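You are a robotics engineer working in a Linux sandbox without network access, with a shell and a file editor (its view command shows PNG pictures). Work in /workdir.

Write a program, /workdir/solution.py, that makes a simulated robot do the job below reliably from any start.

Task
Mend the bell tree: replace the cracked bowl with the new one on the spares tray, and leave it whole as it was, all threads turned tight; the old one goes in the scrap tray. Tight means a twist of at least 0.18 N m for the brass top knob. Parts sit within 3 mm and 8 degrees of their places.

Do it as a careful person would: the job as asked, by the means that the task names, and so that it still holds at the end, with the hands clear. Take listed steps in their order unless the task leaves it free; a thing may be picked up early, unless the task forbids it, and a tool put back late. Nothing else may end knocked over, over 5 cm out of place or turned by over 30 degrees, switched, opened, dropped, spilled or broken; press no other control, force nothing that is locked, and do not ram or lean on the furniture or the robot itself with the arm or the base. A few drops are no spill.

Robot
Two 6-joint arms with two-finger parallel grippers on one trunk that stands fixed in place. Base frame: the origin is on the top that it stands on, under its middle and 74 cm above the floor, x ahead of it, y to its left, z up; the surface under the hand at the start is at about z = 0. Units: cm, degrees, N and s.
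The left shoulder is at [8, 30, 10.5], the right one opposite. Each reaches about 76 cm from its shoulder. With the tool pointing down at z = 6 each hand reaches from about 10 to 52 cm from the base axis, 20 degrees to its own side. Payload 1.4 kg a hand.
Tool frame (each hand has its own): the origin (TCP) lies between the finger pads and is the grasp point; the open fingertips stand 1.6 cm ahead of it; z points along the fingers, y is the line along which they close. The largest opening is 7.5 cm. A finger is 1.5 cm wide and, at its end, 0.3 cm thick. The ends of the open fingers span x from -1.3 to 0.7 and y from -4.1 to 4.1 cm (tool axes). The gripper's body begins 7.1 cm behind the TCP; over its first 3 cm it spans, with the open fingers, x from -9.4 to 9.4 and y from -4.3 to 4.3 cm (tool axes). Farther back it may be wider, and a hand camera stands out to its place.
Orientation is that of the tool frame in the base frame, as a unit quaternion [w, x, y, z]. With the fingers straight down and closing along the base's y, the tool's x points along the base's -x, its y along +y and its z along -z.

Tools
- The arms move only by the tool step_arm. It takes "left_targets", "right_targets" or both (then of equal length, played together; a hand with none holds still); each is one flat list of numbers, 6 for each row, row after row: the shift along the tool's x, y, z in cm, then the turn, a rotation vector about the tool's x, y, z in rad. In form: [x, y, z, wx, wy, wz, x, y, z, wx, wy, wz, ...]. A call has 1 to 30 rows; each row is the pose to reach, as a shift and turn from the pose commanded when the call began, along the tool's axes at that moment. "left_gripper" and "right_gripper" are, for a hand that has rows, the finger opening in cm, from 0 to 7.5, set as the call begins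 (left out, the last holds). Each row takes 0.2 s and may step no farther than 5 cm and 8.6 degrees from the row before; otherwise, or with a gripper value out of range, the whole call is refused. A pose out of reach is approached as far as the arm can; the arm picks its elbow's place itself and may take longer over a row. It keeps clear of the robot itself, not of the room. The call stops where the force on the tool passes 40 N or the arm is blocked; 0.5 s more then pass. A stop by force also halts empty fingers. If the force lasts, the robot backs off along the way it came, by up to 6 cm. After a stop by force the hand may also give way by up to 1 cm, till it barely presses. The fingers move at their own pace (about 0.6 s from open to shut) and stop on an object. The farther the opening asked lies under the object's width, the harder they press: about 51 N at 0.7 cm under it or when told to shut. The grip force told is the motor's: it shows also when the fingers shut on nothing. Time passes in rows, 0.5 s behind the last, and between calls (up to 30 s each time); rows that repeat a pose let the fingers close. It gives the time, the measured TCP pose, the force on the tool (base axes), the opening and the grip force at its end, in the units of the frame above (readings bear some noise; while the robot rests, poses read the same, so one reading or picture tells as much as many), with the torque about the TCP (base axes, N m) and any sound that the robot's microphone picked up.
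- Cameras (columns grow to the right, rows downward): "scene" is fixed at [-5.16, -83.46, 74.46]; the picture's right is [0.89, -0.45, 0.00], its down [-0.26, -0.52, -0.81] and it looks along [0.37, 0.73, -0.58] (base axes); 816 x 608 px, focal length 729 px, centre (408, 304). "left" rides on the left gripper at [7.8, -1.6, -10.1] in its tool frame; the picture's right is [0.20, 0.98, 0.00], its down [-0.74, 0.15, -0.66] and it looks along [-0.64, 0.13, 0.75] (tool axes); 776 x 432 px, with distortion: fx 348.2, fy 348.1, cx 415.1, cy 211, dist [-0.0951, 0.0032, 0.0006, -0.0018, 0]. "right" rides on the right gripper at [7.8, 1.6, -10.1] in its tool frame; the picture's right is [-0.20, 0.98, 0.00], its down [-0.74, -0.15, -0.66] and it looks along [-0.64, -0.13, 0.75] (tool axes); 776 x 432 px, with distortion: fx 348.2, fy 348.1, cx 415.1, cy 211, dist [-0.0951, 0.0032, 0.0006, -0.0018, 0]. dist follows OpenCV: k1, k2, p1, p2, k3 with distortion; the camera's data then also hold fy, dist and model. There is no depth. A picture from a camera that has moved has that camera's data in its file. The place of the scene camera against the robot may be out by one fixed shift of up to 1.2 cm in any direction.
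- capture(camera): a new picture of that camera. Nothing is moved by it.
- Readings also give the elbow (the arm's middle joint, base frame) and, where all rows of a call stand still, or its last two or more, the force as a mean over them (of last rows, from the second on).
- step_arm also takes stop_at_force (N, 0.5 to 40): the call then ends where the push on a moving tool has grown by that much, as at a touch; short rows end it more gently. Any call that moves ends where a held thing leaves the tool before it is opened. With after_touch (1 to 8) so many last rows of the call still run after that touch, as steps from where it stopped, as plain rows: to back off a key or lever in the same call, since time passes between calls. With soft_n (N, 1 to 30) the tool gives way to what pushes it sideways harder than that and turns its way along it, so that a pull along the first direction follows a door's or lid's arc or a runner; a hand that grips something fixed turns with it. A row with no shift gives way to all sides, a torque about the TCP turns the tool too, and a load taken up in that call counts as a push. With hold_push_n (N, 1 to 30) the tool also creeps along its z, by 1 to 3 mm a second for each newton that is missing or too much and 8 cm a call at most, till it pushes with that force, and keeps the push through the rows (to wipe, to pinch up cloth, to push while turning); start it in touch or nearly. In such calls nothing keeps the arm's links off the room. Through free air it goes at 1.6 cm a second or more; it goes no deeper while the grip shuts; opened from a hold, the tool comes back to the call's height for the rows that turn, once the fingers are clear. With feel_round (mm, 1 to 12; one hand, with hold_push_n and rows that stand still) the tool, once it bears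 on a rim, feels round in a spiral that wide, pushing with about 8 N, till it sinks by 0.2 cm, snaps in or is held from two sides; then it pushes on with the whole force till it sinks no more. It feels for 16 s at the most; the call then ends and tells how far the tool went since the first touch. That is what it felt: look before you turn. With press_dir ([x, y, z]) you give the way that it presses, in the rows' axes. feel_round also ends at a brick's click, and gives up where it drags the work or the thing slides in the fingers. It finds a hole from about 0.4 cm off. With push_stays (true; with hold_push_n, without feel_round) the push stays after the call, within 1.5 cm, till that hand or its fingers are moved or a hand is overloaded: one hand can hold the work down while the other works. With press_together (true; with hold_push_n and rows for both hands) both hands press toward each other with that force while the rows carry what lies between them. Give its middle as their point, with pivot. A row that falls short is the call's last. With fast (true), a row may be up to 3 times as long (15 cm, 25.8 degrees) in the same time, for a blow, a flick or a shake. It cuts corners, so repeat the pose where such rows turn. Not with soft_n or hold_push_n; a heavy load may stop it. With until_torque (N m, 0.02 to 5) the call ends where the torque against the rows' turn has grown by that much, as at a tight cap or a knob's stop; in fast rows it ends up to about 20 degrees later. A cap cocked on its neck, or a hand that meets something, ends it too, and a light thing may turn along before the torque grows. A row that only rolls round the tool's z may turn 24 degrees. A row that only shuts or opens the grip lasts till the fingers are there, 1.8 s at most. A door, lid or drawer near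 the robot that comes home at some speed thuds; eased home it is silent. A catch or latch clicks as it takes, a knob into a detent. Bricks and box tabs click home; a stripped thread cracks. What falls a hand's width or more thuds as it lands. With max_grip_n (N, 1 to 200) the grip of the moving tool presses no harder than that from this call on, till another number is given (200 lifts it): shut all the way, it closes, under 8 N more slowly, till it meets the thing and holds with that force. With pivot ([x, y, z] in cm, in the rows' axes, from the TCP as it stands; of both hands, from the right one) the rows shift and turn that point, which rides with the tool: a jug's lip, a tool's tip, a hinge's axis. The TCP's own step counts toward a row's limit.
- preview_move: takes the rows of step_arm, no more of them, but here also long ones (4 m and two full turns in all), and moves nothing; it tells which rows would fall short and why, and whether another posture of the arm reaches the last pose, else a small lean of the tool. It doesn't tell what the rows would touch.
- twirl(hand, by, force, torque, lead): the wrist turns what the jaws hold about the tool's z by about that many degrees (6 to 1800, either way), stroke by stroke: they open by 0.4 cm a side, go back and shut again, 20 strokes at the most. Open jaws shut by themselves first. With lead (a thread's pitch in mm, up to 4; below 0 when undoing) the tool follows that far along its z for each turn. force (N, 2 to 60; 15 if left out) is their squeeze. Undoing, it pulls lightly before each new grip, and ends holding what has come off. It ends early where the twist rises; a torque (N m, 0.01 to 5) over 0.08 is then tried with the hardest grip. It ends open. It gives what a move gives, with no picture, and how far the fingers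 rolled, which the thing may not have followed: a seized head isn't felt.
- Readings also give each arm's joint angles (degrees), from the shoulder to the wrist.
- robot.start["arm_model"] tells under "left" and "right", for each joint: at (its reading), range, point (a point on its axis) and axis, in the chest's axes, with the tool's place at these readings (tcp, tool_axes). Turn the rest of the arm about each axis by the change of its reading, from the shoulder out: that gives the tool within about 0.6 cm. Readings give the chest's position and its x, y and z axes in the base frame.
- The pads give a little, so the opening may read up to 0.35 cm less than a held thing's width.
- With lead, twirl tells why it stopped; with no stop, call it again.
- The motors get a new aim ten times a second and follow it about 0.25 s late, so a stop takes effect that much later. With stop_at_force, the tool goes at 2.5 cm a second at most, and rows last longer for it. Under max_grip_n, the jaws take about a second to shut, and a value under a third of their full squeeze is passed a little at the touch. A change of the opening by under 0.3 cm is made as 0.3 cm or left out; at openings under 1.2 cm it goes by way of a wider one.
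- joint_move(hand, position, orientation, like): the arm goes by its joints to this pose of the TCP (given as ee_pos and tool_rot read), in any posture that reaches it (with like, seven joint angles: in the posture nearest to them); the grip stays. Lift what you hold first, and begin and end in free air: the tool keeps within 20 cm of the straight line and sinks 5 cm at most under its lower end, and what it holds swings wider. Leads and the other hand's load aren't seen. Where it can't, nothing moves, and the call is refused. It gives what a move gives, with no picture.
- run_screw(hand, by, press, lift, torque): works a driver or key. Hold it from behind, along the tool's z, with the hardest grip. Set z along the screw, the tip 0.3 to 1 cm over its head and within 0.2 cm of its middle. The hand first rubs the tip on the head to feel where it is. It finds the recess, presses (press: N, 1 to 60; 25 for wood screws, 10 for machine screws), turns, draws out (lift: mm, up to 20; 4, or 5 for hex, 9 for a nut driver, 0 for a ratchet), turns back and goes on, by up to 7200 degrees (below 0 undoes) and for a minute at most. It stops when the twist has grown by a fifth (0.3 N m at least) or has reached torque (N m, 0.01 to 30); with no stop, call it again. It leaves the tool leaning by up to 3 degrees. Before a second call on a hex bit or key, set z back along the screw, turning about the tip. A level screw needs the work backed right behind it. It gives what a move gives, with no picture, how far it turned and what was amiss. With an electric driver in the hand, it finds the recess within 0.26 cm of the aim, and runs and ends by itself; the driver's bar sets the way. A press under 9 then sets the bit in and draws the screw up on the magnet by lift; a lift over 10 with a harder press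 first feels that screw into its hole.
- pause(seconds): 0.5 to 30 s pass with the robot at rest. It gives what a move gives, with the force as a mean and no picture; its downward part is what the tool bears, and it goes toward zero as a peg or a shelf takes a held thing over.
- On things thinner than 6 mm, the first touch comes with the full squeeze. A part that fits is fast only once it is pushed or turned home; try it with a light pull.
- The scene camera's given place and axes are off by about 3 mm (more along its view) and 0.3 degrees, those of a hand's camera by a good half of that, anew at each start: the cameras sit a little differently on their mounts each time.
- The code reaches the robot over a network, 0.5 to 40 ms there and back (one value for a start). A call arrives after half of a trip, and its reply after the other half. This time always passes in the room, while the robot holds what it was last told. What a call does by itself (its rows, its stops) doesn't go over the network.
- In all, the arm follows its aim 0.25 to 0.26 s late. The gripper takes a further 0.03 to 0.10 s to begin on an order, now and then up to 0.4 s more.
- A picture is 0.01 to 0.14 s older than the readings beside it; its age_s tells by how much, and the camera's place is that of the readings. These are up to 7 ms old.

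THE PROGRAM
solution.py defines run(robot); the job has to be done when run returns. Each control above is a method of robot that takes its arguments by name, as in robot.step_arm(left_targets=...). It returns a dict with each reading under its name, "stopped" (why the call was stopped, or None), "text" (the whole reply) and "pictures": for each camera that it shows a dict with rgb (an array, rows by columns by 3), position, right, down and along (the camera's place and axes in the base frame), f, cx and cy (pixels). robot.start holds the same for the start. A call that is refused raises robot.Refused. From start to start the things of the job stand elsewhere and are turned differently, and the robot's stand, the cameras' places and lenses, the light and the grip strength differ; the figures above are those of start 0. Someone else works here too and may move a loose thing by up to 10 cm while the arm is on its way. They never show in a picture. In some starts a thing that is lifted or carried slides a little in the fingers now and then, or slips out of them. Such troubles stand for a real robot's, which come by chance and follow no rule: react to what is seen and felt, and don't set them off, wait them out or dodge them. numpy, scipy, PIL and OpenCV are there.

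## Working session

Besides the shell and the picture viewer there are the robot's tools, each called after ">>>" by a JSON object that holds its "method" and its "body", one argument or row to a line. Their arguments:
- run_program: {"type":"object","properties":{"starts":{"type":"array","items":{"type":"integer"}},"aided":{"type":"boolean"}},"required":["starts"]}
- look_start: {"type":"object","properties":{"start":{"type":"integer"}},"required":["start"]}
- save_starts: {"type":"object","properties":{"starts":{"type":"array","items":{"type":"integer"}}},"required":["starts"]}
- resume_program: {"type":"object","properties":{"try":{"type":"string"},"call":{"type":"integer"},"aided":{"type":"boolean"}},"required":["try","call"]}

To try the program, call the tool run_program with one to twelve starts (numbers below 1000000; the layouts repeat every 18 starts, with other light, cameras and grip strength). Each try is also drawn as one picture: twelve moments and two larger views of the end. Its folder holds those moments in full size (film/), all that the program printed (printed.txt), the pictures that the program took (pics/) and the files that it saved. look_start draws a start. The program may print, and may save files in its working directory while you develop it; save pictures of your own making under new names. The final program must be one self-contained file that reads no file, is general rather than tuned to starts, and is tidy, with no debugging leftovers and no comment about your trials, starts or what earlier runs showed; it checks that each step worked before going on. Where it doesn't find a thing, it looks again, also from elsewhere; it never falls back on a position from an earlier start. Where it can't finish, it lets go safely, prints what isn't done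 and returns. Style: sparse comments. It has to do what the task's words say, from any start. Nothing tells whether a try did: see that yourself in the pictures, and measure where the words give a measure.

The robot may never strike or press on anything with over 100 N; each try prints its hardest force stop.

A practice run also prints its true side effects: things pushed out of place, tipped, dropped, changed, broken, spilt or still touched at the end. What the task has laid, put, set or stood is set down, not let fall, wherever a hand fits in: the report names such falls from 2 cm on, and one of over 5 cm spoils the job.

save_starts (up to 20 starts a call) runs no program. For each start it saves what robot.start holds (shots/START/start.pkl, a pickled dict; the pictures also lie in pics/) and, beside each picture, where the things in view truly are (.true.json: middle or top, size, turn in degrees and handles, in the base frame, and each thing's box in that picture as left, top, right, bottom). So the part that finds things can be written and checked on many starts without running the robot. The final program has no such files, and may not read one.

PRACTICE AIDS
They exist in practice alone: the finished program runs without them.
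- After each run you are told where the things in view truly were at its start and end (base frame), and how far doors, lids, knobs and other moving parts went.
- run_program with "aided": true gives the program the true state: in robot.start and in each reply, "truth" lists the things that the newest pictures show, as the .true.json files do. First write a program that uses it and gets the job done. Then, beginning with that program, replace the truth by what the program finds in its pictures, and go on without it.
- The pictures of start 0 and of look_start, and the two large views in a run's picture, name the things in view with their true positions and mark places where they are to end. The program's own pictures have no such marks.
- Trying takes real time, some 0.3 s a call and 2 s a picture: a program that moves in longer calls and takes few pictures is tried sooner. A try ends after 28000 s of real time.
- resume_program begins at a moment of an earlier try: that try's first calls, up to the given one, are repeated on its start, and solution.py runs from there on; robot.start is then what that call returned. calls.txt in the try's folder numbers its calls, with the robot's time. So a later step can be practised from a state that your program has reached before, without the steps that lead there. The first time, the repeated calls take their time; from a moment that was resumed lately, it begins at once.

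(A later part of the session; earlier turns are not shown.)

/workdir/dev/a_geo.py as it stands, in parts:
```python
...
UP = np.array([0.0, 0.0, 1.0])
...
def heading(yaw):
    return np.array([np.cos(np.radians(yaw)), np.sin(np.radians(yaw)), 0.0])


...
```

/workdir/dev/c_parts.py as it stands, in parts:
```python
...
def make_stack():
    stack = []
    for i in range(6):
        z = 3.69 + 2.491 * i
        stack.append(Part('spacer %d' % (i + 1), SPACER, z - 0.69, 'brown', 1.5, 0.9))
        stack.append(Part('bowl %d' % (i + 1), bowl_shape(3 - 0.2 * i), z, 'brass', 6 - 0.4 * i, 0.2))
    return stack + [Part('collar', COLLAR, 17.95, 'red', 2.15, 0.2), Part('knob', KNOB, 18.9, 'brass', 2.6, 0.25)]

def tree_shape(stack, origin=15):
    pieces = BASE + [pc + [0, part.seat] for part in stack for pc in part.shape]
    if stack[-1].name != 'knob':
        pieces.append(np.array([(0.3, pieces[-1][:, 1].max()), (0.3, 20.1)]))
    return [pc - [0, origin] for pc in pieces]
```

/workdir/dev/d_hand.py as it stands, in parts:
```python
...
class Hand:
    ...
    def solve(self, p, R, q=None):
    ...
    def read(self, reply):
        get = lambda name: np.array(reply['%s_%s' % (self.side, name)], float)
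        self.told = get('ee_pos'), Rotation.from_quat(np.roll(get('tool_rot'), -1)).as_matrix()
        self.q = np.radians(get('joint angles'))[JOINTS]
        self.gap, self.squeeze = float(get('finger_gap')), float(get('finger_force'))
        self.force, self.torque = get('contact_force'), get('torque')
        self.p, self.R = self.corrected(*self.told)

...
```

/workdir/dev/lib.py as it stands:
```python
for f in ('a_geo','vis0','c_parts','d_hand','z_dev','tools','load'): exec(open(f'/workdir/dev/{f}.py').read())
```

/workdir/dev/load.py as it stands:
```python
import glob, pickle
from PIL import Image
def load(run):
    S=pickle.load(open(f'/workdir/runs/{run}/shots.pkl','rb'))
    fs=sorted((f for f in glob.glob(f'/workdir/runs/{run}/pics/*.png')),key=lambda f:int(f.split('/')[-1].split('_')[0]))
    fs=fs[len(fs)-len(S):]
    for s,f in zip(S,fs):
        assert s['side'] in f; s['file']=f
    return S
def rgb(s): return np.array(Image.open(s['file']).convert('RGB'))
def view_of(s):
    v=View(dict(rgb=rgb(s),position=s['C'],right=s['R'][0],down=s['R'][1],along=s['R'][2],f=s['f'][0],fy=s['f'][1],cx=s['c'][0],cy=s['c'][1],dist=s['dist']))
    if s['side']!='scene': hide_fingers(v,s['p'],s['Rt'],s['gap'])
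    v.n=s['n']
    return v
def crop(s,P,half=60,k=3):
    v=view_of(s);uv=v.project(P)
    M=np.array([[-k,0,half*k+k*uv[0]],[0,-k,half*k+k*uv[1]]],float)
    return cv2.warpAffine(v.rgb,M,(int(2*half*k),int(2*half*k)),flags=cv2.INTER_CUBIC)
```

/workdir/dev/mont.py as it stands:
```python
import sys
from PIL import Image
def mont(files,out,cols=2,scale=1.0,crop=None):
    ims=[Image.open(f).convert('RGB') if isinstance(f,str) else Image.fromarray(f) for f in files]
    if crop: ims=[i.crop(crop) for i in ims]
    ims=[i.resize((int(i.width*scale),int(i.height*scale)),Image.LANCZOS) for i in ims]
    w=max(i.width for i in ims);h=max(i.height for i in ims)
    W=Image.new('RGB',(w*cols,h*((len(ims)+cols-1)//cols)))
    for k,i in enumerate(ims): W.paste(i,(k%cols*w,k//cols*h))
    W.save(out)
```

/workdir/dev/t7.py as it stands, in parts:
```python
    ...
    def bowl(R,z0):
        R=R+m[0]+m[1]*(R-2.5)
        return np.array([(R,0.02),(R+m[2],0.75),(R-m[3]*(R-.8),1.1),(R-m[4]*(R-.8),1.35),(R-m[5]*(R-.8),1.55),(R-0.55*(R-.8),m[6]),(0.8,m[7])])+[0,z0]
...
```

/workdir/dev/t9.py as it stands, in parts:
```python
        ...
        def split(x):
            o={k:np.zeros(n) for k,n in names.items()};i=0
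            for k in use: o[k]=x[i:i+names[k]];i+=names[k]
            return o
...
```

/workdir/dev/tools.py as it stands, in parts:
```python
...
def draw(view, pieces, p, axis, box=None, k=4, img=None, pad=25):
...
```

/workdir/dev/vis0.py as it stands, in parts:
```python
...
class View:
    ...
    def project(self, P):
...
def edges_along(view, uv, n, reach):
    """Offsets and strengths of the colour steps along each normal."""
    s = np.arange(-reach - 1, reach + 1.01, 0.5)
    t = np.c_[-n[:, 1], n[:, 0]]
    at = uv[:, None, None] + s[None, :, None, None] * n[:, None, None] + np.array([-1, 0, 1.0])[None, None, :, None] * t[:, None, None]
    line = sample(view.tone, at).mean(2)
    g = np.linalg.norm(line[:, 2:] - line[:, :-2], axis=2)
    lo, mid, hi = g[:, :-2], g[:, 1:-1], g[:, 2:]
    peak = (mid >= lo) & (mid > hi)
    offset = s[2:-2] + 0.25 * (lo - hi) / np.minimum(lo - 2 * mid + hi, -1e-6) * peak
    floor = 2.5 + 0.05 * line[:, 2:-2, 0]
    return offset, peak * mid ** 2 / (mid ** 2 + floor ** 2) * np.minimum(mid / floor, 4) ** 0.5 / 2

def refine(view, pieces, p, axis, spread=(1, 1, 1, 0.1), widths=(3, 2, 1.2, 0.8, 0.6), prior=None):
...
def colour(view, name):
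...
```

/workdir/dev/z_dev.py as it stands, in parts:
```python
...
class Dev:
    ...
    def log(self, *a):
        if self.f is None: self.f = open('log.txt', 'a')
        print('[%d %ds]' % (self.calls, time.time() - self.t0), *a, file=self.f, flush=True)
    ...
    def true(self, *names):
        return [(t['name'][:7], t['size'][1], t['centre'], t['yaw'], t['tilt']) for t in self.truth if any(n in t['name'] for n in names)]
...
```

```bash
cd /workdir/dev; cat > t11.py <<'E'
exec(open('lib.py').read())
S=load('005_start0')
SP=[np.array([(0.65,0),(0.75,0.1),(0.75,2.08),(0.62,2.2)]),np.array([(0.42,2.201),(0.42,2.202)])]
RD=lambda z0:[np.array([(0.28,z0-20.1),(0.28,-0.1),(0.18,0)])]
ims=[]
stack=make_stack()
for n,(i,top) in enumerate(((54,10),(59,9),(64,8),(69,7))):
    part=stack[top]
    shape=SP if 'spacer' in part.name else part.shape+[np.array([(0.37,1.775),(0.37,1.776)])]
    for s in (S[i],S[i+1]):
        v=view_of(s)
        foot=np.array([19.85,10.02,0]) if s['side']=='left' else np.array([20.51,10.03,0])
        ts=tree_shape(stack[:top],20.1)
        f=refine(v,ts,foot+20.1*UP,UP,spread=(.3,.3,.3,.02))
        g=refine(v,RD(17.5),f['p'],f['axis'],spread=(.1,.1,.1,.005),widths=(1.5,1,.7))
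        p0=f['p']+UP*(S[i]['p'][2]-1.66-part.bite-20.1)
        h=refine(v,shape,p0,UP,spread=(.3,.3,.3,.1))
        print(i,s['side'],'tree',f['p'],np.degrees(f['axis'][:2]),round(f['score'],2),'rod',g['p'],round(g['score'],2),'part',h['p'],np.degrees(h['axis'][:2]),round(h['score'],2), 'tcp',S[i]['p']+0.35*heading(-55))
        c=v.project(f['p']+0.3*UP);r=75 if s['side']=='left' else 45
        box=(int(c[0]-r),max(0,int(c[1]-r)),int(c[0]+r),int(c[1]+r));k=3 if r==75 else 5
        a=draw(v,shape,h['p'],h['axis'],box,k);b=draw(v,RD(17.5),g['p'],g['axis'],box,k)
        m=(b==[0,255,255]).all(2);a[m]=[255,0,255]
        ims.append(a[::-1,::-1].copy())
mont(ims[0::2]+ims[1::2],'../pics/z.png',4)
E
python3 t11.py; cat > t12.py <<'E'
exec(open('lib.py').read())
for s in range(20):
    d=pickle.load(open(f'../shots/{s}/start.pkl','rb'))
    out=[]
    for c in ('left','right'):
        im=np.log(d['pictures'][c]['rgb'][:150].astype(float)+6).reshape(-1,3)
        out.append(np.r_[np.median(im[:,0]-im[:,1]),np.median(im[:,1]-im[:,2]),np.exp(np.median(im[:,1]))])
    print(s,*out,np.round(d['pictures']['scene']['position']))
E
python3 t12.py
```

```text
54 left tree [19.92 10.02 20.1 ] [-0.3   0.71] 0.8 rod [19.92 10.02 20.19] 0.75 part [19.86 10.06 21.15] [-1.48  1.28] 0.75 tcp [19.92 10.   23.51]
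54 right tree [20.53 10.01 20.19] [0.26 0.18] 0.75 rod [20.53 10.   20.2 ] 0.74 part [20.5   9.92 21.19] [ 2.8  -0.78] 0.64 tcp [19.92 10.   23.51]
59 left tree [19.67 10.2  20.26] [-0.75  1.28] 0.74 rod [19.65 10.22 20.25] 0.66 part [19.89 10.03 20.55] [0.26 0.57] 0.78 tcp [19.88 10.11 22.41]
59 right tree [20.49  9.93 20.22] [0.18 0.06] 0.77 rod [20.49  9.93 20.18] 0.78 part [20.62 10.24 20.66] [-0.3  -0.97] 0.71 tcp [19.88 10.11 22.41]
64 left tree [19.99  9.96 19.99] [-0.32  0.74] 0.8 rod [19.99  9.96 20.08] 0.76 part [19.79  9.99 20.73] [-0.61  0.18] 0.78 tcp [19.8   9.95 23.19]
64 right tree [20.48  9.9  20.22] [ 0.17 -0.01] 0.78 rod [20.48  9.9  20.2 ] 0.76 part [20.39  9.83 20.85] [ 3.19 -1.53] 0.63 tcp [19.8   9.95 23.19]
69 left tree [19.83 10.05 19.92] [-1.    1.53] 0.74 rod [19.79 10.09 19.91] 0.62 part [19.68 10.16 20.64] [-0.56  0.85] 0.8 tcp [19.65 10.18 22.47]
69 right tree [20.48  9.91 20.21] [ 0.11 -0.08] 0.78 rod [20.48  9.9  20.18] 0.77 part [20.38 10.21 20.77] [0.55 0.76] 0.72 tcp [19.65 10.18 22.47]
0 [  0.15   0.22 147.  ] [  0.2    0.26 153.  ] [ -5. -83.  74.]
1 [  0.11   0.21 161.  ] [  0.13   0.21 148.  ] [-33. -61.  85.]
2 [  0.12   0.25 139.  ] [  0.22   0.3  122.  ] [-13. -80.  73.]
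3 [  0.09   0.21 164.  ] [  0.19   0.28 121.  ] [-22.  87. 100.]
4 [  0.13   0.18 144.  ] [  0.15   0.21 109.  ] [-29.  61.  65.]
5 [  0.13   0.22 153.  ] [  0.15   0.24 127.  ] [ 16. -67.  94.]
6 [  0.11   0.24 168.  ] [  0.13   0.28 154.  ] [-19. -89. 112.]
7 [  0.14   0.24 173.  ] [  0.11   0.24 166.  ] [-19. -41.  92.]
8 [  0.08   0.15 156.  ] [  0.13   0.23 124.  ] [-11. -91.  41.]
9 [  0.13   0.2  171.  ] [  0.16   0.24 110.  ] [-40. -92.  85.]
10 [  0.1    0.17 209.  ] [  0.16   0.24 188.  ] [-32.  97. 144.]
11 [  0.06   0.19 216.  ] [  0.09   0.2  164.  ] [-6. 66. 70.]
12 [  0.08   0.18 137.  ] [  0.15   0.23 138.  ] [-40.  87.  94.]
13 [  0.13   0.27 161.  ] [  0.13   0.23 146.  ] [ -6. -70.  92.]
14 [  0.15   0.2  156.  ] [  0.15   0.22 122.  ] [-20. -41.  91.]
15 [  0.12   0.2  161.  ] [  0.14   0.26 127.  ] [-11.  61.  72.]
16 [  0.12   0.19 172.  ] [  0.1    0.22 161.  ] [-29. -72.  77.]
17 [  0.09   0.2  164.  ] [  0.12   0.23 127.  ] [-38.  73.  98.]
18 [  0.15   0.25 148.  ] [  0.17   0.26 129.  ] [-51.  73.  88.]
19 [  0.11   0.15 182.  ] [  0.1    0.18 151.  ] [-13. -84.  74.]
```

View /workdir/pics/z.png

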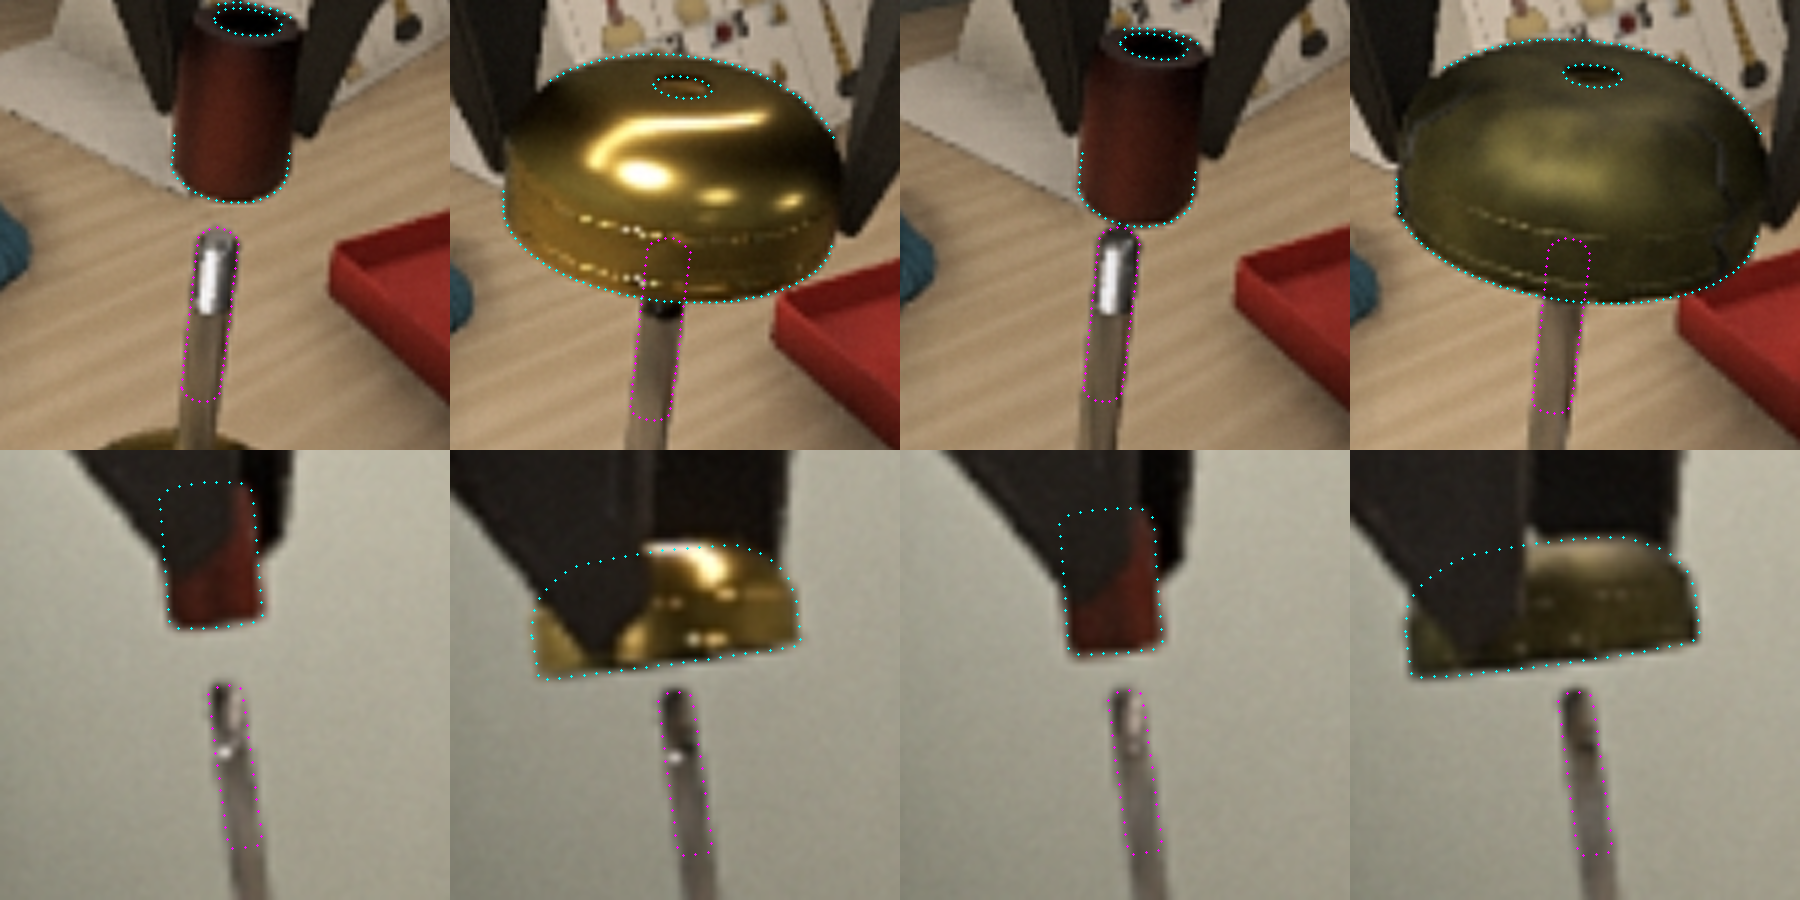

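```bash
cd /workdir/dev; mkdir -p src; cat > src/1_geo.py <<'E'
"""Mends the bell tree: strips it down to the cracked bowl, swaps that for the spare and builds it up again.

The left hand does the work; the right one lends its camera for threading and scraps the old bowl.
Lengths are in cm, yaw and lean in degrees.
"""
from types import SimpleNamespace

import cv2
import numpy as np
from scipy.optimize import least_squares
from scipy.spatial.transform import Rotation

UP = np.array([0.0, 0.0, 1.0])
FLAT = np.array([1.0, 1.0, 0.0])


class Trouble(Exception):
    pass


def norm(v):
    return float(np.linalg.norm(v))


def unit(v):
    return np.asarray(v, float) / norm(v)


def rot(v):
    return Rotation.from_rotvec(v).as_matrix()


def rotvec(R):
    return Rotation.from_matrix(R).as_rotvec()


def spin(yaw):
    return rot(np.radians(yaw) * UP)


def angle(a, b):
    return np.degrees(np.arccos(np.clip(unit(a) @ unit(b), -1, 1)))


def across(axis):
    a = unit(np.cross([0, 1, 0] if abs(axis[1]) < 0.9 else [1, 0, 0], axis))
    return a, np.cross(axis, a)


def heading(yaw):
    return np.array([np.cos(np.radians(yaw)), np.sin(np.radians(yaw)), 0.0])


def course(v):
    return np.degrees(np.arctan2(v[1], v[0]))


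def attitude(yaw, lean):
    """Fingers down and closing level, then tipped by lean towards the heading yaw."""
    return spin(yaw) @ np.diag([-1.0, 1.0, -1.0]) @ rot([0, -np.radians(lean), 0])


def grid(xs, ys, z=0.0):
    return np.stack(np.meshgrid(xs, ys, [z], indexing='ij'), -1).reshape(-1, 3).astype(float)


def ramp(x, lo, hi):
    return np.clip((x - lo) / (hi - lo), 0, 1)

E
cat > src/2_parts.py <<'E'

# Shapes are lists of coaxial convex pieces, each a profile of (radius, height).
ROD_TOP = 20.1
BASE = [np.array([(6.18, 0), (6.18, 1.16), (5.92, 1.31)])]
SPACER = [np.array([(0.66, 0), (0.75, 0.1), (0.75, 2.08), (0.64, 2.2)])]
COLLAR = [np.array([(1.09, 0), (1.09, 0.9)])]
KNOB = [np.array([(1.3, 0.08), (1.32, 1.08), (1.12, 1.2)]),
        np.array([(0.58, 1.3), (0.71, 1.55), (0.7, 1.85), (0.5, 2.2), (0.25, 2.38), (0.02, 2.51)])]
SCRAP_TRAY = SimpleNamespace(name='scrap tray', tint='red', half=6.0, low=0.0, high=2.5, floor=0.4)
SPARES_TRAY = SimpleNamespace(name='spares tray', tint='green', half=5.3, low=0.6, high=0.6, floor=0.6)


def bowl_shape(radius):
    r = radius - 0.05
    dome = [(0.04, 1.1), (0.155, 1.35), (0.33, 1.55), (0.55, 1.71), (1, 1.77)]
    return [np.array([(r, 0.02), (r + 0.01, 0.75)] + [(r - k * (r - 0.8), z) for k, z in dome])]


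def rod_shape(low):
    return [np.array([(0.28, low), (0.28, ROD_TOP - 0.1), (0.18, ROD_TOP)])]


def raised(shape, by):
    return [piece + [0, by] for piece in shape]


class Part:
    """seat: height of its foot in the tree; bite: of the fingertips, and hole: of its bore's mouth, over that foot."""

    def __init__(self, kind, name, shape, seat, tint, width, bite, hole=0.0):
        self.kind, self.name, self.shape, self.seat, self.tint = kind, name, shape, seat, tint
        self.width, self.bite, self.hole = width, bite, hole
        self.height = shape[-1][:, 1].max()
        self.place = None


def make_stack():
    stack = []
    for i in range(6):
        z, radius = 3.69 + 2.491 * i, 3 - 0.2 * i
        stack.append(Part('spacer', 'spacer %d' % (i + 1), SPACER, z - 0.69, 'red', 1.5, 0.8))
        stack.append(Part('bowl', 'bowl %d' % (i + 1), bowl_shape(radius), z, 'brass', 2 * radius, 0.15, 1.5))
    return stack + [Part('collar', 'the collar', COLLAR, 17.95, 'red', 2.15, 0.17),
                    Part('knob', 'the knob', KNOB, 18.9, 'brass', 2.6, 0.22)]


def tree_shape(stack, origin):
    pieces = BASE + [piece for part in stack for piece in raised(part.shape, part.seat)]
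    if stack[-1].kind != 'knob':
        pieces += rod_shape(stack[-1].seat + stack[-1].height)
    return raised(pieces, -origin)

E
cat > src/3_vis.py <<'E'

class View:
    """A picture with its camera; hidden marks the pixels that show the gripper or what it holds."""

    def __init__(self, picture):
        self.rgb = picture['rgb']
        self.h, self.w = self.rgb.shape[:2]
        self.C = np.array(picture['position'], float)
        u, _, vt = np.linalg.svd(np.array([picture['right'], picture['down'], picture['along']], float))
        self.R = u @ vt
        self.f = np.array([picture['f'], picture.get('fy', picture['f'])], float)
        self.c = np.array([picture['cx'], picture['cy']], float)
        self.dist = np.array(picture.get('dist', np.zeros(5)), float)
        r, g, b = cv2.split(self.rgb.astype(np.float32))
        self.tone = cv2.merge([(r + g + b) / 3, r - g, (r + g) / 2 - b])
        self.hidden = np.zeros((self.h, self.w), np.uint8)
        self.tints, self.maps = {}, []

    def ideal(self, P):
        q = (np.asarray(P, float) - self.C) @ self.R.T
        return q[..., :2] / np.maximum(q[..., 2:], 0.5)

    def project(self, P):
        n = self.ideal(P)
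        k1, k2, p1, p2, k3 = self.dist
        x, y = n[..., 0], n[..., 1]
        r2 = np.minimum(x * x + y * y, 3.2)
        k = 1 + r2 * (k1 + r2 * (k2 + r2 * k3))
        d = np.stack([x * k + 2 * p1 * x * y + p2 * (r2 + 2 * x * x),
                      y * k + p1 * (r2 + 2 * y * y) + 2 * p2 * x * y], -1)
        return d * self.f + self.c

    def ray(self, uv):
        K = np.array([[self.f[0], 0, self.c[0]], [0, self.f[1], self.c[1]], [0, 0, 1]])
        n = cv2.undistortPointsIter(np.reshape(uv, (1, 1, 2)).astype(float), K, self.dist, None, None,
                                    (cv2.TERM_CRITERIA_COUNT, 30, 0))
        return unit(np.r_[n.ravel(), 1] @ self.R)

    def sees(self, uv):
        ok = ((uv > 3) & (uv < [self.w - 4, self.h - 4])).all(-1)
        ij = np.rint(uv[ok]).astype(int)
        ok[ok] = self.hidden[ij[:, 1], ij[:, 0]] == 0
        return ok

    def hide(self, P, margin=2):
        poly = [cv2.convexHull(np.rint(self.project((P[:, None] + P[None]).reshape(-1, 3) / 2)).astype(np.int32))]
        cv2.fillPoly(self.hidden, poly, 1)
        cv2.polylines(self.hidden, poly, True, 1, 2 * margin + 1)

    def tint(self, name):
        if not self.tints:
            r, g, b = cv2.split(np.log(cv2.GaussianBlur(self.rgb.astype(np.float32), (0, 0), 0.8) + 6))
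            warm, yellow = r - g, g - b
            self.tints = dict(
                brass=ramp(yellow, 0.4, 0.7) * ramp(warm, 0.65, 0.45) * ramp(warm, -0.2, -0.05),
                red=ramp(warm, 0.45, 0.7) * ramp(warm - yellow, 0.05, 0.25),
                green=ramp(warm, -0.02, -0.12) * ramp(yellow, -0.02, 0.06),
                table=ramp(warm, -0.02, 0.02) * ramp(warm, 0.5, 0.4) * ramp(yellow, 0.04, 0.1)
                * ramp(yellow, 0.6, 0.5) * ramp(g, 3.6, 3.9))
        return self.tints[name]

    def tint_at(self, name, P):
        """How well the points match the colour, and which of them are in sight."""
        uv = self.project(P)
        seen = self.sees(uv)
        ij = np.rint(uv * seen[..., None]).astype(int)
        return self.tint(name)[ij[..., 1], ij[..., 0]] * seen, seen

    def edge_maps(self):
        """Edge strength for each of eight directions."""
        if not self.maps:
            tone = cv2.GaussianBlur(self.tone, (0, 0), 1.0)
            gx, gy = cv2.Sobel(tone, -1, 1, 0) / 8, cv2.Sobel(tone, -1, 0, 1) / 8
            xx, xy, yy = (gx * gx).sum(2), (gx * gy).sum(2), (gy * gy).sum(2)
            floor = (1.5 + 0.03 * tone[..., 0]) ** 2
            for a in np.arange(8) * np.pi / 8:
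                c, s = float(np.cos(a)), float(np.sin(a))
                e = ((c * c * xx + 2 * c * s * xy + s * s * yy) / (xx + yy + floor)) ** 2
                e = cv2.GaussianBlur(e, (0, 0), 1.0)
                self.maps.append((e - 0.6 * cv2.blur(e, (15, 15)) - 0.05) * (self.hidden == 0))
        return self.maps


def surface(piece, p, axis, count=90):
    a, b = across(axis)
    turns = np.linspace(0, 2 * np.pi, count, endpoint=False)
    ring = np.outer(np.cos(turns), a) + np.outer(np.sin(turns), b)
    return (p + piece[:, 0, None, None] * ring + piece[:, 1, None, None] * axis).reshape(-1, 3)


def outline(view, shape, p, axis, spacing=2.5, beyond=0):
    """The shape's visible contour: points in space and their outward normals in the picture."""
    eye = (view.C - p) @ axis
    cover = np.zeros((view.h + 2 * beyond, view.w + 2 * beyond), np.uint8)
    points, normals = [np.zeros((0, 3))], [np.zeros((0, 2))]
    for piece in sorted(shape, key=lambda pc: max(pc[:, 1].min() - eye, eye - pc[:, 1].max())):
        P = surface(piece, p, axis)
        hull = cv2.convexHull((view.ideal(P) * 1000).astype(np.float32), returnPoints=False)[:, 0]
        P = P[np.r_[hull, hull[0]]]
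        s = np.r_[0, np.cumsum(np.linalg.norm(np.diff(view.project(P), axis=0), axis=1))]
        if not 4 * spacing < s[-1] < 5000:
            continue
        Q = np.stack([np.interp(np.arange(0, s[-1], spacing), s, P[:, i]) for i in range(3)], 1)
        uv = view.project(Q)
        d = np.roll(uv, -1, 0) - np.roll(uv, 1, 0)
        n = np.c_[d[:, 1], -d[:, 0]] / (np.linalg.norm(d, axis=1, keepdims=True) + 1e-9)
        ij = np.rint(uv).astype(np.int32) + beyond
        ok = ((ij >= 0) & (ij < cover.shape[::-1])).all(1) if beyond else view.sees(uv)
        ok[ok] = cover[ij[ok, 1], ij[ok, 0]] == 0
        points.append(Q[ok])
        normals.append(n[ok])
        cv2.fillPoly(cover, [ij], 1)
        cv2.polylines(cover, [ij], True, 1, 2)
    return np.vstack(points), np.vstack(normals)


def edges_along(view, uv, n, reach):
    """Offsets and strengths of the colour steps along each normal."""
    s = np.arange(-reach - 1, reach + 1.01, 0.5)
    aside = np.array([-1, 0, 1.0])[:, None] * np.c_[-n[:, 1], n[:, 0]][:, None, None]
    at = uv[:, None, None] + s[:, None, None] * n[:, None, None] + aside
    line = cv2.remap(view.tone, at.reshape(len(uv), -1, 2).astype(np.float32), None, cv2.INTER_CUBIC,
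                     borderMode=cv2.BORDER_REPLICATE).reshape(len(uv), len(s), 3, 3).mean(2)
    g = np.linalg.norm(line[:, 2:] - line[:, :-2], axis=2)
    lo, mid, hi = g[:, :-2], g[:, 1:-1], g[:, 2:]
    peak = (mid >= lo) & (mid > hi)
    offset = s[2:-2] + 0.25 * (lo - hi) / np.minimum(lo - 2 * mid + hi, -1e-6) * peak
    floor = 2.5 + 0.05 * line[:, 2:-2, 0]
    return offset, peak * mid ** 2 / (mid ** 2 + floor ** 2) * np.minimum(mid / floor, 4) ** 0.5 / 2


def refine(view, shape, p, axis, spread=1.0, sway=0.1, widths=(3, 2, 1.2, 0.8, 0.6)):
    """Fits the shape's foot p and axis to the picture's edges; score is the share of its contour found."""
    p0, axis0 = p, axis
    a, b = across(axis0)
    prior = np.diag(1 / np.array([spread] * 3 + [sway] * 2) ** 2)
    for width in widths:
        Q, n = outline(view, shape, p, axis)
        if len(Q) < 10:
            return SimpleNamespace(p=p0, axis=axis0, score=0.0, support=-99.0, cov=np.linalg.inv(prior), inside=p0[None])
        uv = view.project(Q)
        offset, strength = edges_along(view, uv, n, np.ceil(2.5 * width + 1))
        moves = list(np.eye(3)) + [np.cross(a, Q - p), np.cross(b, Q - p)]
        J = np.stack([((view.project(Q + 1e-3 * m) - uv) * n).sum(1) / 1e-3 for m in moves], 1)
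        lean = np.cross(axis0, axis)
        away, x = np.r_[p - p0, lean @ a, lean @ b], np.zeros(5)
        for _ in range(5):
            like = strength * np.exp(-0.5 * ((offset - (J @ x)[:, None]) / width) ** 2)
            found = like.sum(1) / (like.sum(1) + 0.15)
            aim = (like ** 2 * offset).sum(1) / ((like ** 2).sum(1) + 1e-12)
            w = found / width ** 2 / 2
            H = J.T @ (J * w[:, None]) + prior
            x = np.linalg.solve(H, J.T @ (w * aim) - prior @ away)
        p, axis = p + x[:3], unit(rot(x[3] * a + x[4] * b) @ axis)
    return SimpleNamespace(p=p, axis=axis, score=found.mean(), support=(found - 0.3).sum(), cov=np.linalg.inv(H),
                           inside=Q - 0.3 * n @ view.R[:2])


def search(view, shape, p, axis, tint, reach, depths, rolls=(0,), keep=3):
    """Slides the shape's contour over the picture, up to reach from p, and gives the likeliest poses."""
    sight = unit(p - view.C)
    m = int(np.clip(reach * view.f[0] / norm(p - view.C), 6, 160))

    def pad(image):
        return cv2.copyMakeBorder(image.astype(np.float32), *[2 * m] * 4, cv2.BORDER_CONSTANT)

    maps, paint = [pad(e) for e in view.edge_maps()], pad(0.3 * (view.tint(tint) - 0.4) * (view.hidden == 0))
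    found = []
    for depth in depths:
        for roll in rolls:
            p1, axis1 = p + depth * sight, rot(roll * sight) @ axis
            Q, n = outline(view, shape, p1, axis1, 4, m - 4)
            if len(Q) < 6:
                continue
            uv = view.project(Q)
            bins = np.rint(np.arctan2(n[:, 1], n[:, 0]) * 8 / np.pi).astype(int) % 8
            score = np.zeros((2 * m + 1, 2 * m + 1), np.float32)
            for (u, v), (ui, vi), k in zip(np.rint(uv).astype(int) + m, np.rint(uv - 3 * n).astype(int) + m, bins):
                score += maps[k][v:v + 2 * m + 1, u:u + 2 * m + 1]
                score += paint[vi:vi + 2 * m + 1, ui:ui + 2 * m + 1]
            mid = Q.mean(0)
            for _ in range(keep):
                _, top, _, at = cv2.minMaxLoc(score)
                shift = view.ray(view.project(mid) + at - m) * norm(mid - view.C) + view.C - mid
                found.append((top / len(Q), np.array(at), p1 + shift, axis1))
                cv2.circle(score, at, 6, -999, -1)
    best = []
    for f in sorted(found, key=lambda f: -f[0]):
        if len(best) < keep and all(np.abs(f[1] - g[1]).max() > 4 for g in best):
            best.append(f)
    return [f[2:] for f in best]


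def locate(view, shape, p, tint, reach, axis=UP, depths=(0,), rolls=(0,), sway=0.1):
    """The best fit of the shape near p; hue is the share of it that has the right colour."""
    fits = []
    for pose in search(view, shape, p, axis, tint, reach, depths, rolls) or [(p, axis)]:
        fit = refine(view, shape, *pose, sway=sway)
        fit.hue = view.tint_at(tint, fit.inside)[0].mean()
        fits.append(fit)
    return max(fits, key=lambda f: f.support * (0.3 + f.hue))


def blobs(view, tint, z):
    """Patches of the colour, taken to lie at height z: place and area in cm2."""
    mask = cv2.morphologyEx(np.uint8((view.tint(tint) > 0.5) & (view.hidden == 0)), cv2.MORPH_CLOSE, np.ones((3, 3)))
    _, _, stats, middles = cv2.connectedComponentsWithStats(mask)
    found = []
    for pixels, uv in zip(stats[1:, 4], middles[1:]):
        ray = view.ray(uv)
        if pixels >= 12 and ray[2] < -0.15:
            distance = (z - view.C[2]) / ray[2]
            found.append((view.C + distance * ray, pixels * (distance / view.f[0]) ** 2 * (ray @ view.R[2]) ** 3))
    return found


def spot_tree(view):
    """Where the tree stands according to one picture from afar, or None."""
    places = grid(np.arange(10, 40), np.arange(-22, 28))
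    column = np.array([(x, y, z) for z in np.arange(4.5, 21, 1.25) for x, y in ((1, 0), (-1, 0), (0, 1), (0, -1))])
    votes = view.tint_at('brass', places[:, None] + column)[0].mean(1)
    shape, fits = tree_shape(make_stack(), 12), []
    while len(fits) < 3 and votes.max() > 0.1:
        place = places[votes.argmax()]
        votes[np.linalg.norm(places - place, axis=1) < 6] = 0
        depths = np.arange(-10, 11, 2) if norm(place - view.C) < 65 else (0,)
        fits.append(locate(view, shape, place + 12 * UP, 'brass', 4, depths=depths, sway=0.04))
    fits = [f for f in fits if f.score > 0.5 and f.hue > 0.2 and abs(f.p[2] - 12) < 6]
    return max(fits, key=lambda f: f.support * f.hue).p * FLAT if fits else None


def fit_tray(views, tray, guess, reach):
    """The square tray that best covers its colour in these views: middle, yaw, and the share of it seen."""
    corners = np.array([(x, y, z) for x in (-tray.half, tray.half) for y in (-tray.half, tray.half)
                        for z in (tray.low, tray.high)])
    corners = np.unique((corners[:, None] + corners).reshape(-1, 3) / 2, axis=0)
    gains = [((v.tint(tray.tint) - 0.5 + 0.5 * v.tint('brass')) * (v.hidden == 0))[::2, ::2].copy() for v in views]

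    def cover(x):
        P, total = corners @ spin(x[2]).T + [x[0], x[1], 0], 0
        for view, gain in zip(views, gains):
            mask = np.zeros(gain.shape, np.uint8)
            cv2.fillConvexPoly(mask, cv2.convexHull(np.rint(view.project(P) * 8).astype(np.int32)), 1, shift=4)
            total += cv2.mean(gain, mask)[0] * cv2.countNonZero(mask) * (2 * norm(guess - view.C) / view.f[0]) ** 2
        return total

    span = np.linspace(-reach, reach, 5)
    x = max((np.array([guess[0] + i, guess[1] + j, yaw]) for i in span for j in span for yaw in range(0, 90, 15)), key=cover)
    for step in (1, 1, 1, 0.5, 0.5, 0.25, 0.25, 0.1):
        x = max((x + step * np.array([i, j, 8 * k]) for i in (0, -1, 1) for j in (0, -1, 1) for k in (0, -1, 1)), key=cover)
    return SimpleNamespace(p=x * FLAT, yaw=x[2], score=cover(x) / (2 * tray.half ** 2))


def spot_tray(views, tray):
    patches = [b for view in views for b in blobs(view, tray.tint, tray.high)
               if 8 < b[0][0] < 48 and abs(b[0][1]) < 55 and 12 < b[1] < 260]
    if not patches:
        return None
    fit = fit_tray(views, tray, max(patches, key=lambda b: b[1])[0] * FLAT, 4)
    return fit if fit.score > 0.15 else None


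FINGER_EDGE = np.array([(0.76, 1.83, -4), (0.68, 0.7, -1), (0.67, 0.28, 1.54), (0.67, 0, 1.54), (-0.49, 0, 1.59),
                        (-2.17, 0, -0.5), (-3.92, 0.05, -3)])
KNUCKLE = [(0.68, 0.7, -1), (0.68, 0, -1), (-2.5, 0, -1), (-2.5, 0.7, -1)]
FINGER_BODY = [np.array(KNUCKLE + [(0.67, 0.28, 1.54), (0.67, 0, 1.54), (-0.49, 0, 1.59), (-0.49, 0.28, 1.59)]),
               np.array(KNUCKLE + [(0.9, 3.0, -6.9), (0.9, 0, -6.9), (-7, 0, -7.2), (-7, 3.0, -7.2)])]
PALM = np.array([(x, y, z) for x in (-9, -0.6) for y in (-6.8, 6.8) for z in (-6.6, -8.5)])


def hide_fingers(view, p, R, gap, sides=(-1, 1)):
    for body in [(piece + [0, gap / 2, 0]) * [1, side, 1] for piece in FINGER_BODY for side in sides] + [PALM]:
        view.hide(p + body @ R.T)


def finger_shift(view, p, R, gap):
    """How far the fingers appear from where the camera's data put them, in tool axes."""
    P, T = [], []
    for side in (-1, 1):
        V = (FINGER_EDGE + [0, gap / 2, 0]) * [1, side, 1]
        for i, count in enumerate((10, 12, 4, 8, 10, 10)):
            P += list(np.linspace(V[i], V[i + 1], count + 2)[1:-1])
            T += [V[i + 1] - V[i]] * count
    P, T, x = np.array(P), np.array(T), np.zeros(3)
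    for width in (8, 6, 4, 3, 2, 1.5, 1, 1):
        Q = p + (P + x) @ R.T
        uv = view.project(Q)
        d = view.project(Q + 1e-3 * T @ R.T) - uv
        n = np.c_[d[:, 1], -d[:, 0]] / np.linalg.norm(d, axis=1, keepdims=True)
        offset, strength = edges_along(view, uv, n, np.ceil(2.5 * width))
        like = strength ** 2 * np.exp(-0.5 * (offset / width) ** 2)
        aim, w = offset[np.arange(len(P)), like.argmax(1)], like.max(1) / (like.max(1) + 0.1) / width ** 2
        J = np.stack([((view.project(Q + 1e-3 * e) - uv) * n).sum(1) / 1e-3 for e in R.T], 1)
        x += np.linalg.solve(J.T @ (J * w[:, None]) + 100 * np.eye(3), J.T @ (w * aim) - 100 * x)
    return x

E
cat > lib2.py <<'E'
import glob,os,json,time,sys
sys.path.insert(0,'/workdir/dev')
for f in sorted(glob.glob('/workdir/dev/src/[1-7]*.py')): exec(compile(open(f).read(),f,'exec'))
exec(open('/workdir/dev/z_dev.py').read()); exec(open('/workdir/dev/load.py').read())
from mont import mont
def draw(view, pieces, p, axis, box=None, k=4, pad=25):
    Q,n=outline(view,pieces,p,axis)
    uv=view.project(Q if len(Q) else p[None])
    if box is None:
        box=(max(0,int(uv[:,0].min()-pad)),max(0,int(uv[:,1].min()-pad)),min(view.w,int(uv[:,0].max()+pad)),min(view.h,int(uv[:,1].max()+pad)))
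    im=cv2.resize(view.rgb[box[1]:box[3],box[0]:box[2]],None,fx=k,fy=k,interpolation=cv2.INTER_CUBIC)
    for u in uv:
        cv2.circle(im,tuple(np.rint(((u-box[:2])+0.5)*k-0.5).astype(int)),1,(0,255,255),-1)
    return im
def truth0(s):
    T={}
    for f in glob.glob(f'/workdir/shots/{s}/pics/*.true.json'):
        for t in json.load(open(f))['things']:
            if 'centre' in t and not (t['name']=='bowl' and t['centre'][2]>2): T[t['name']]=(np.array(t['centre'])*FLAT,t.get('yaw'))
    return T
E
cat > t13.py <<'E'
exec(open('lib2.py').read())
ims=[]
for s in range(20):
    d=pickle.load(open(f'../shots/{s}/start.pkl','rb'));T=truth0(s)
    v=View(d['pictures']['scene']);t0=time.time()
    p=spot_tree(v);t1=time.time()
    out=[None if p is None else (p-T['bell tree stand'][0])[:2]]
    for tr in (SCRAP_TRAY,SPARES_TRAY):
        f=spot_tray([v],tr)
        out.append(None if f is None else ((f.p-T[tr.name][0])[:2],round((f.yaw-T[tr.name][1]+45)%90-45),round(f.score,2)))
    print(s,*out,round(t1-t0,1),round(time.time()-t1,1))
    im=v.rgb.copy();im[v.tint('green')>.5]=(0,255,0);im[v.tint('red')>.5]=(255,0,255);im[v.tint('brass')>.5]=(255,255,0)
    ims.append(im)
mont(ims,'../pics/z.png',5,0.45)
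E
python3 t13.py
```

```text
0 [-1.2  -0.84] (array([-1.12, -0.78]), -1, np.float64(0.69)) None 0.7 0.1
1 [0.77 1.53] None (array([1.21, 2.25]), -1, np.float64(0.3)) 0.6 0.1
2 [ 0.09 -0.09] (array([-0.01,  0.07]), 2, np.float64(0.6)) None 0.5 0.1
3 [-0.87 -1.03] (array([-0.77, -0.11]), 2, np.float64(0.37)) (array([-1.06, -0.78]), 0, np.float64(0.63)) 0.5 0.1
4 [-0.33  1.12] (array([-0.83,  1.58]), -2, np.float64(0.55)) (array([-0.4,  1.4]), 0, np.float64(0.59)) 0.6 0.1
5 [0.88 0.39] None (array([0.79, 0.29]), -1, np.float64(0.37)) 0.5 0.1
6 [-0.17  1.89] None (array([-0.69,  0.2 ]), 2, np.float64(0.42)) 0.5 0.1
7 [0.02 0.89] (array([0.21, 0.62]), 0, np.float64(0.68)) (array([-0.44,  0.88]), 1, np.float64(0.53)) 0.5 0.1
8 [0.73 1.45] (array([1.17, 2.65]), -4, np.float64(0.47)) None 0.5 0.1
9 [-0.17  0.94] None None 0.5 0.1
10 [ 1.2  -0.68] (array([0.78, 0.07]), 7, np.float64(0.71)) (array([0.93, 0.12]), 1, np.float64(0.56)) 0.5 0.1
11 [-0.08  0.5 ] (array([0.17, 1.05]), -1, np.float64(0.36)) (array([-0.2 ,  0.78]), 0, np.float64(0.79)) 0.5 0.1
12 [ 1.36 -0.68] (array([1.04, 0.28]), 7, np.float64(0.31)) (array([ 1.02, -0.05]), -2, np.float64(0.56)) 0.5 0.1
13 [0.68 1.37] (array([1.02, 1.46]), -1, np.float64(0.21)) (array([1.07, 2.09]), 1, np.float64(0.25)) 0.5 0.1
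14 [0.58 0.05] (array([ 0.77, -0.07]), -1, np.float64(0.82)) (array([0.54, 0.4 ]), 1, np.float64(0.34)) 0.5 0.1
15 [-0.66 -0.45] (array([-0.02, -1.1 ]), 1, np.float64(0.68)) (array([-0.53, -0.45]), 1, np.float64(0.77)) 0.5 0.1
16 [0.87 1.27] None (array([1.94, 3.44]), 3, np.float64(0.29)) 0.5 0.1
17 [0.65 0.27] (array([0.7 , 1.18]), 1, np.float64(0.59)) (array([0.56, 0.61]), 0, np.float64(0.48)) 0.5 0.1
18 [ 2.06 -0.86] (array([ 2.6 , -1.69]), 3, np.float64(0.53)) None 0.5 0.1
19 [-0.09 -0.28] (array([ 0.2 , -1.06]), -8, np.float64(0.33)) None 0.5 0.1
```

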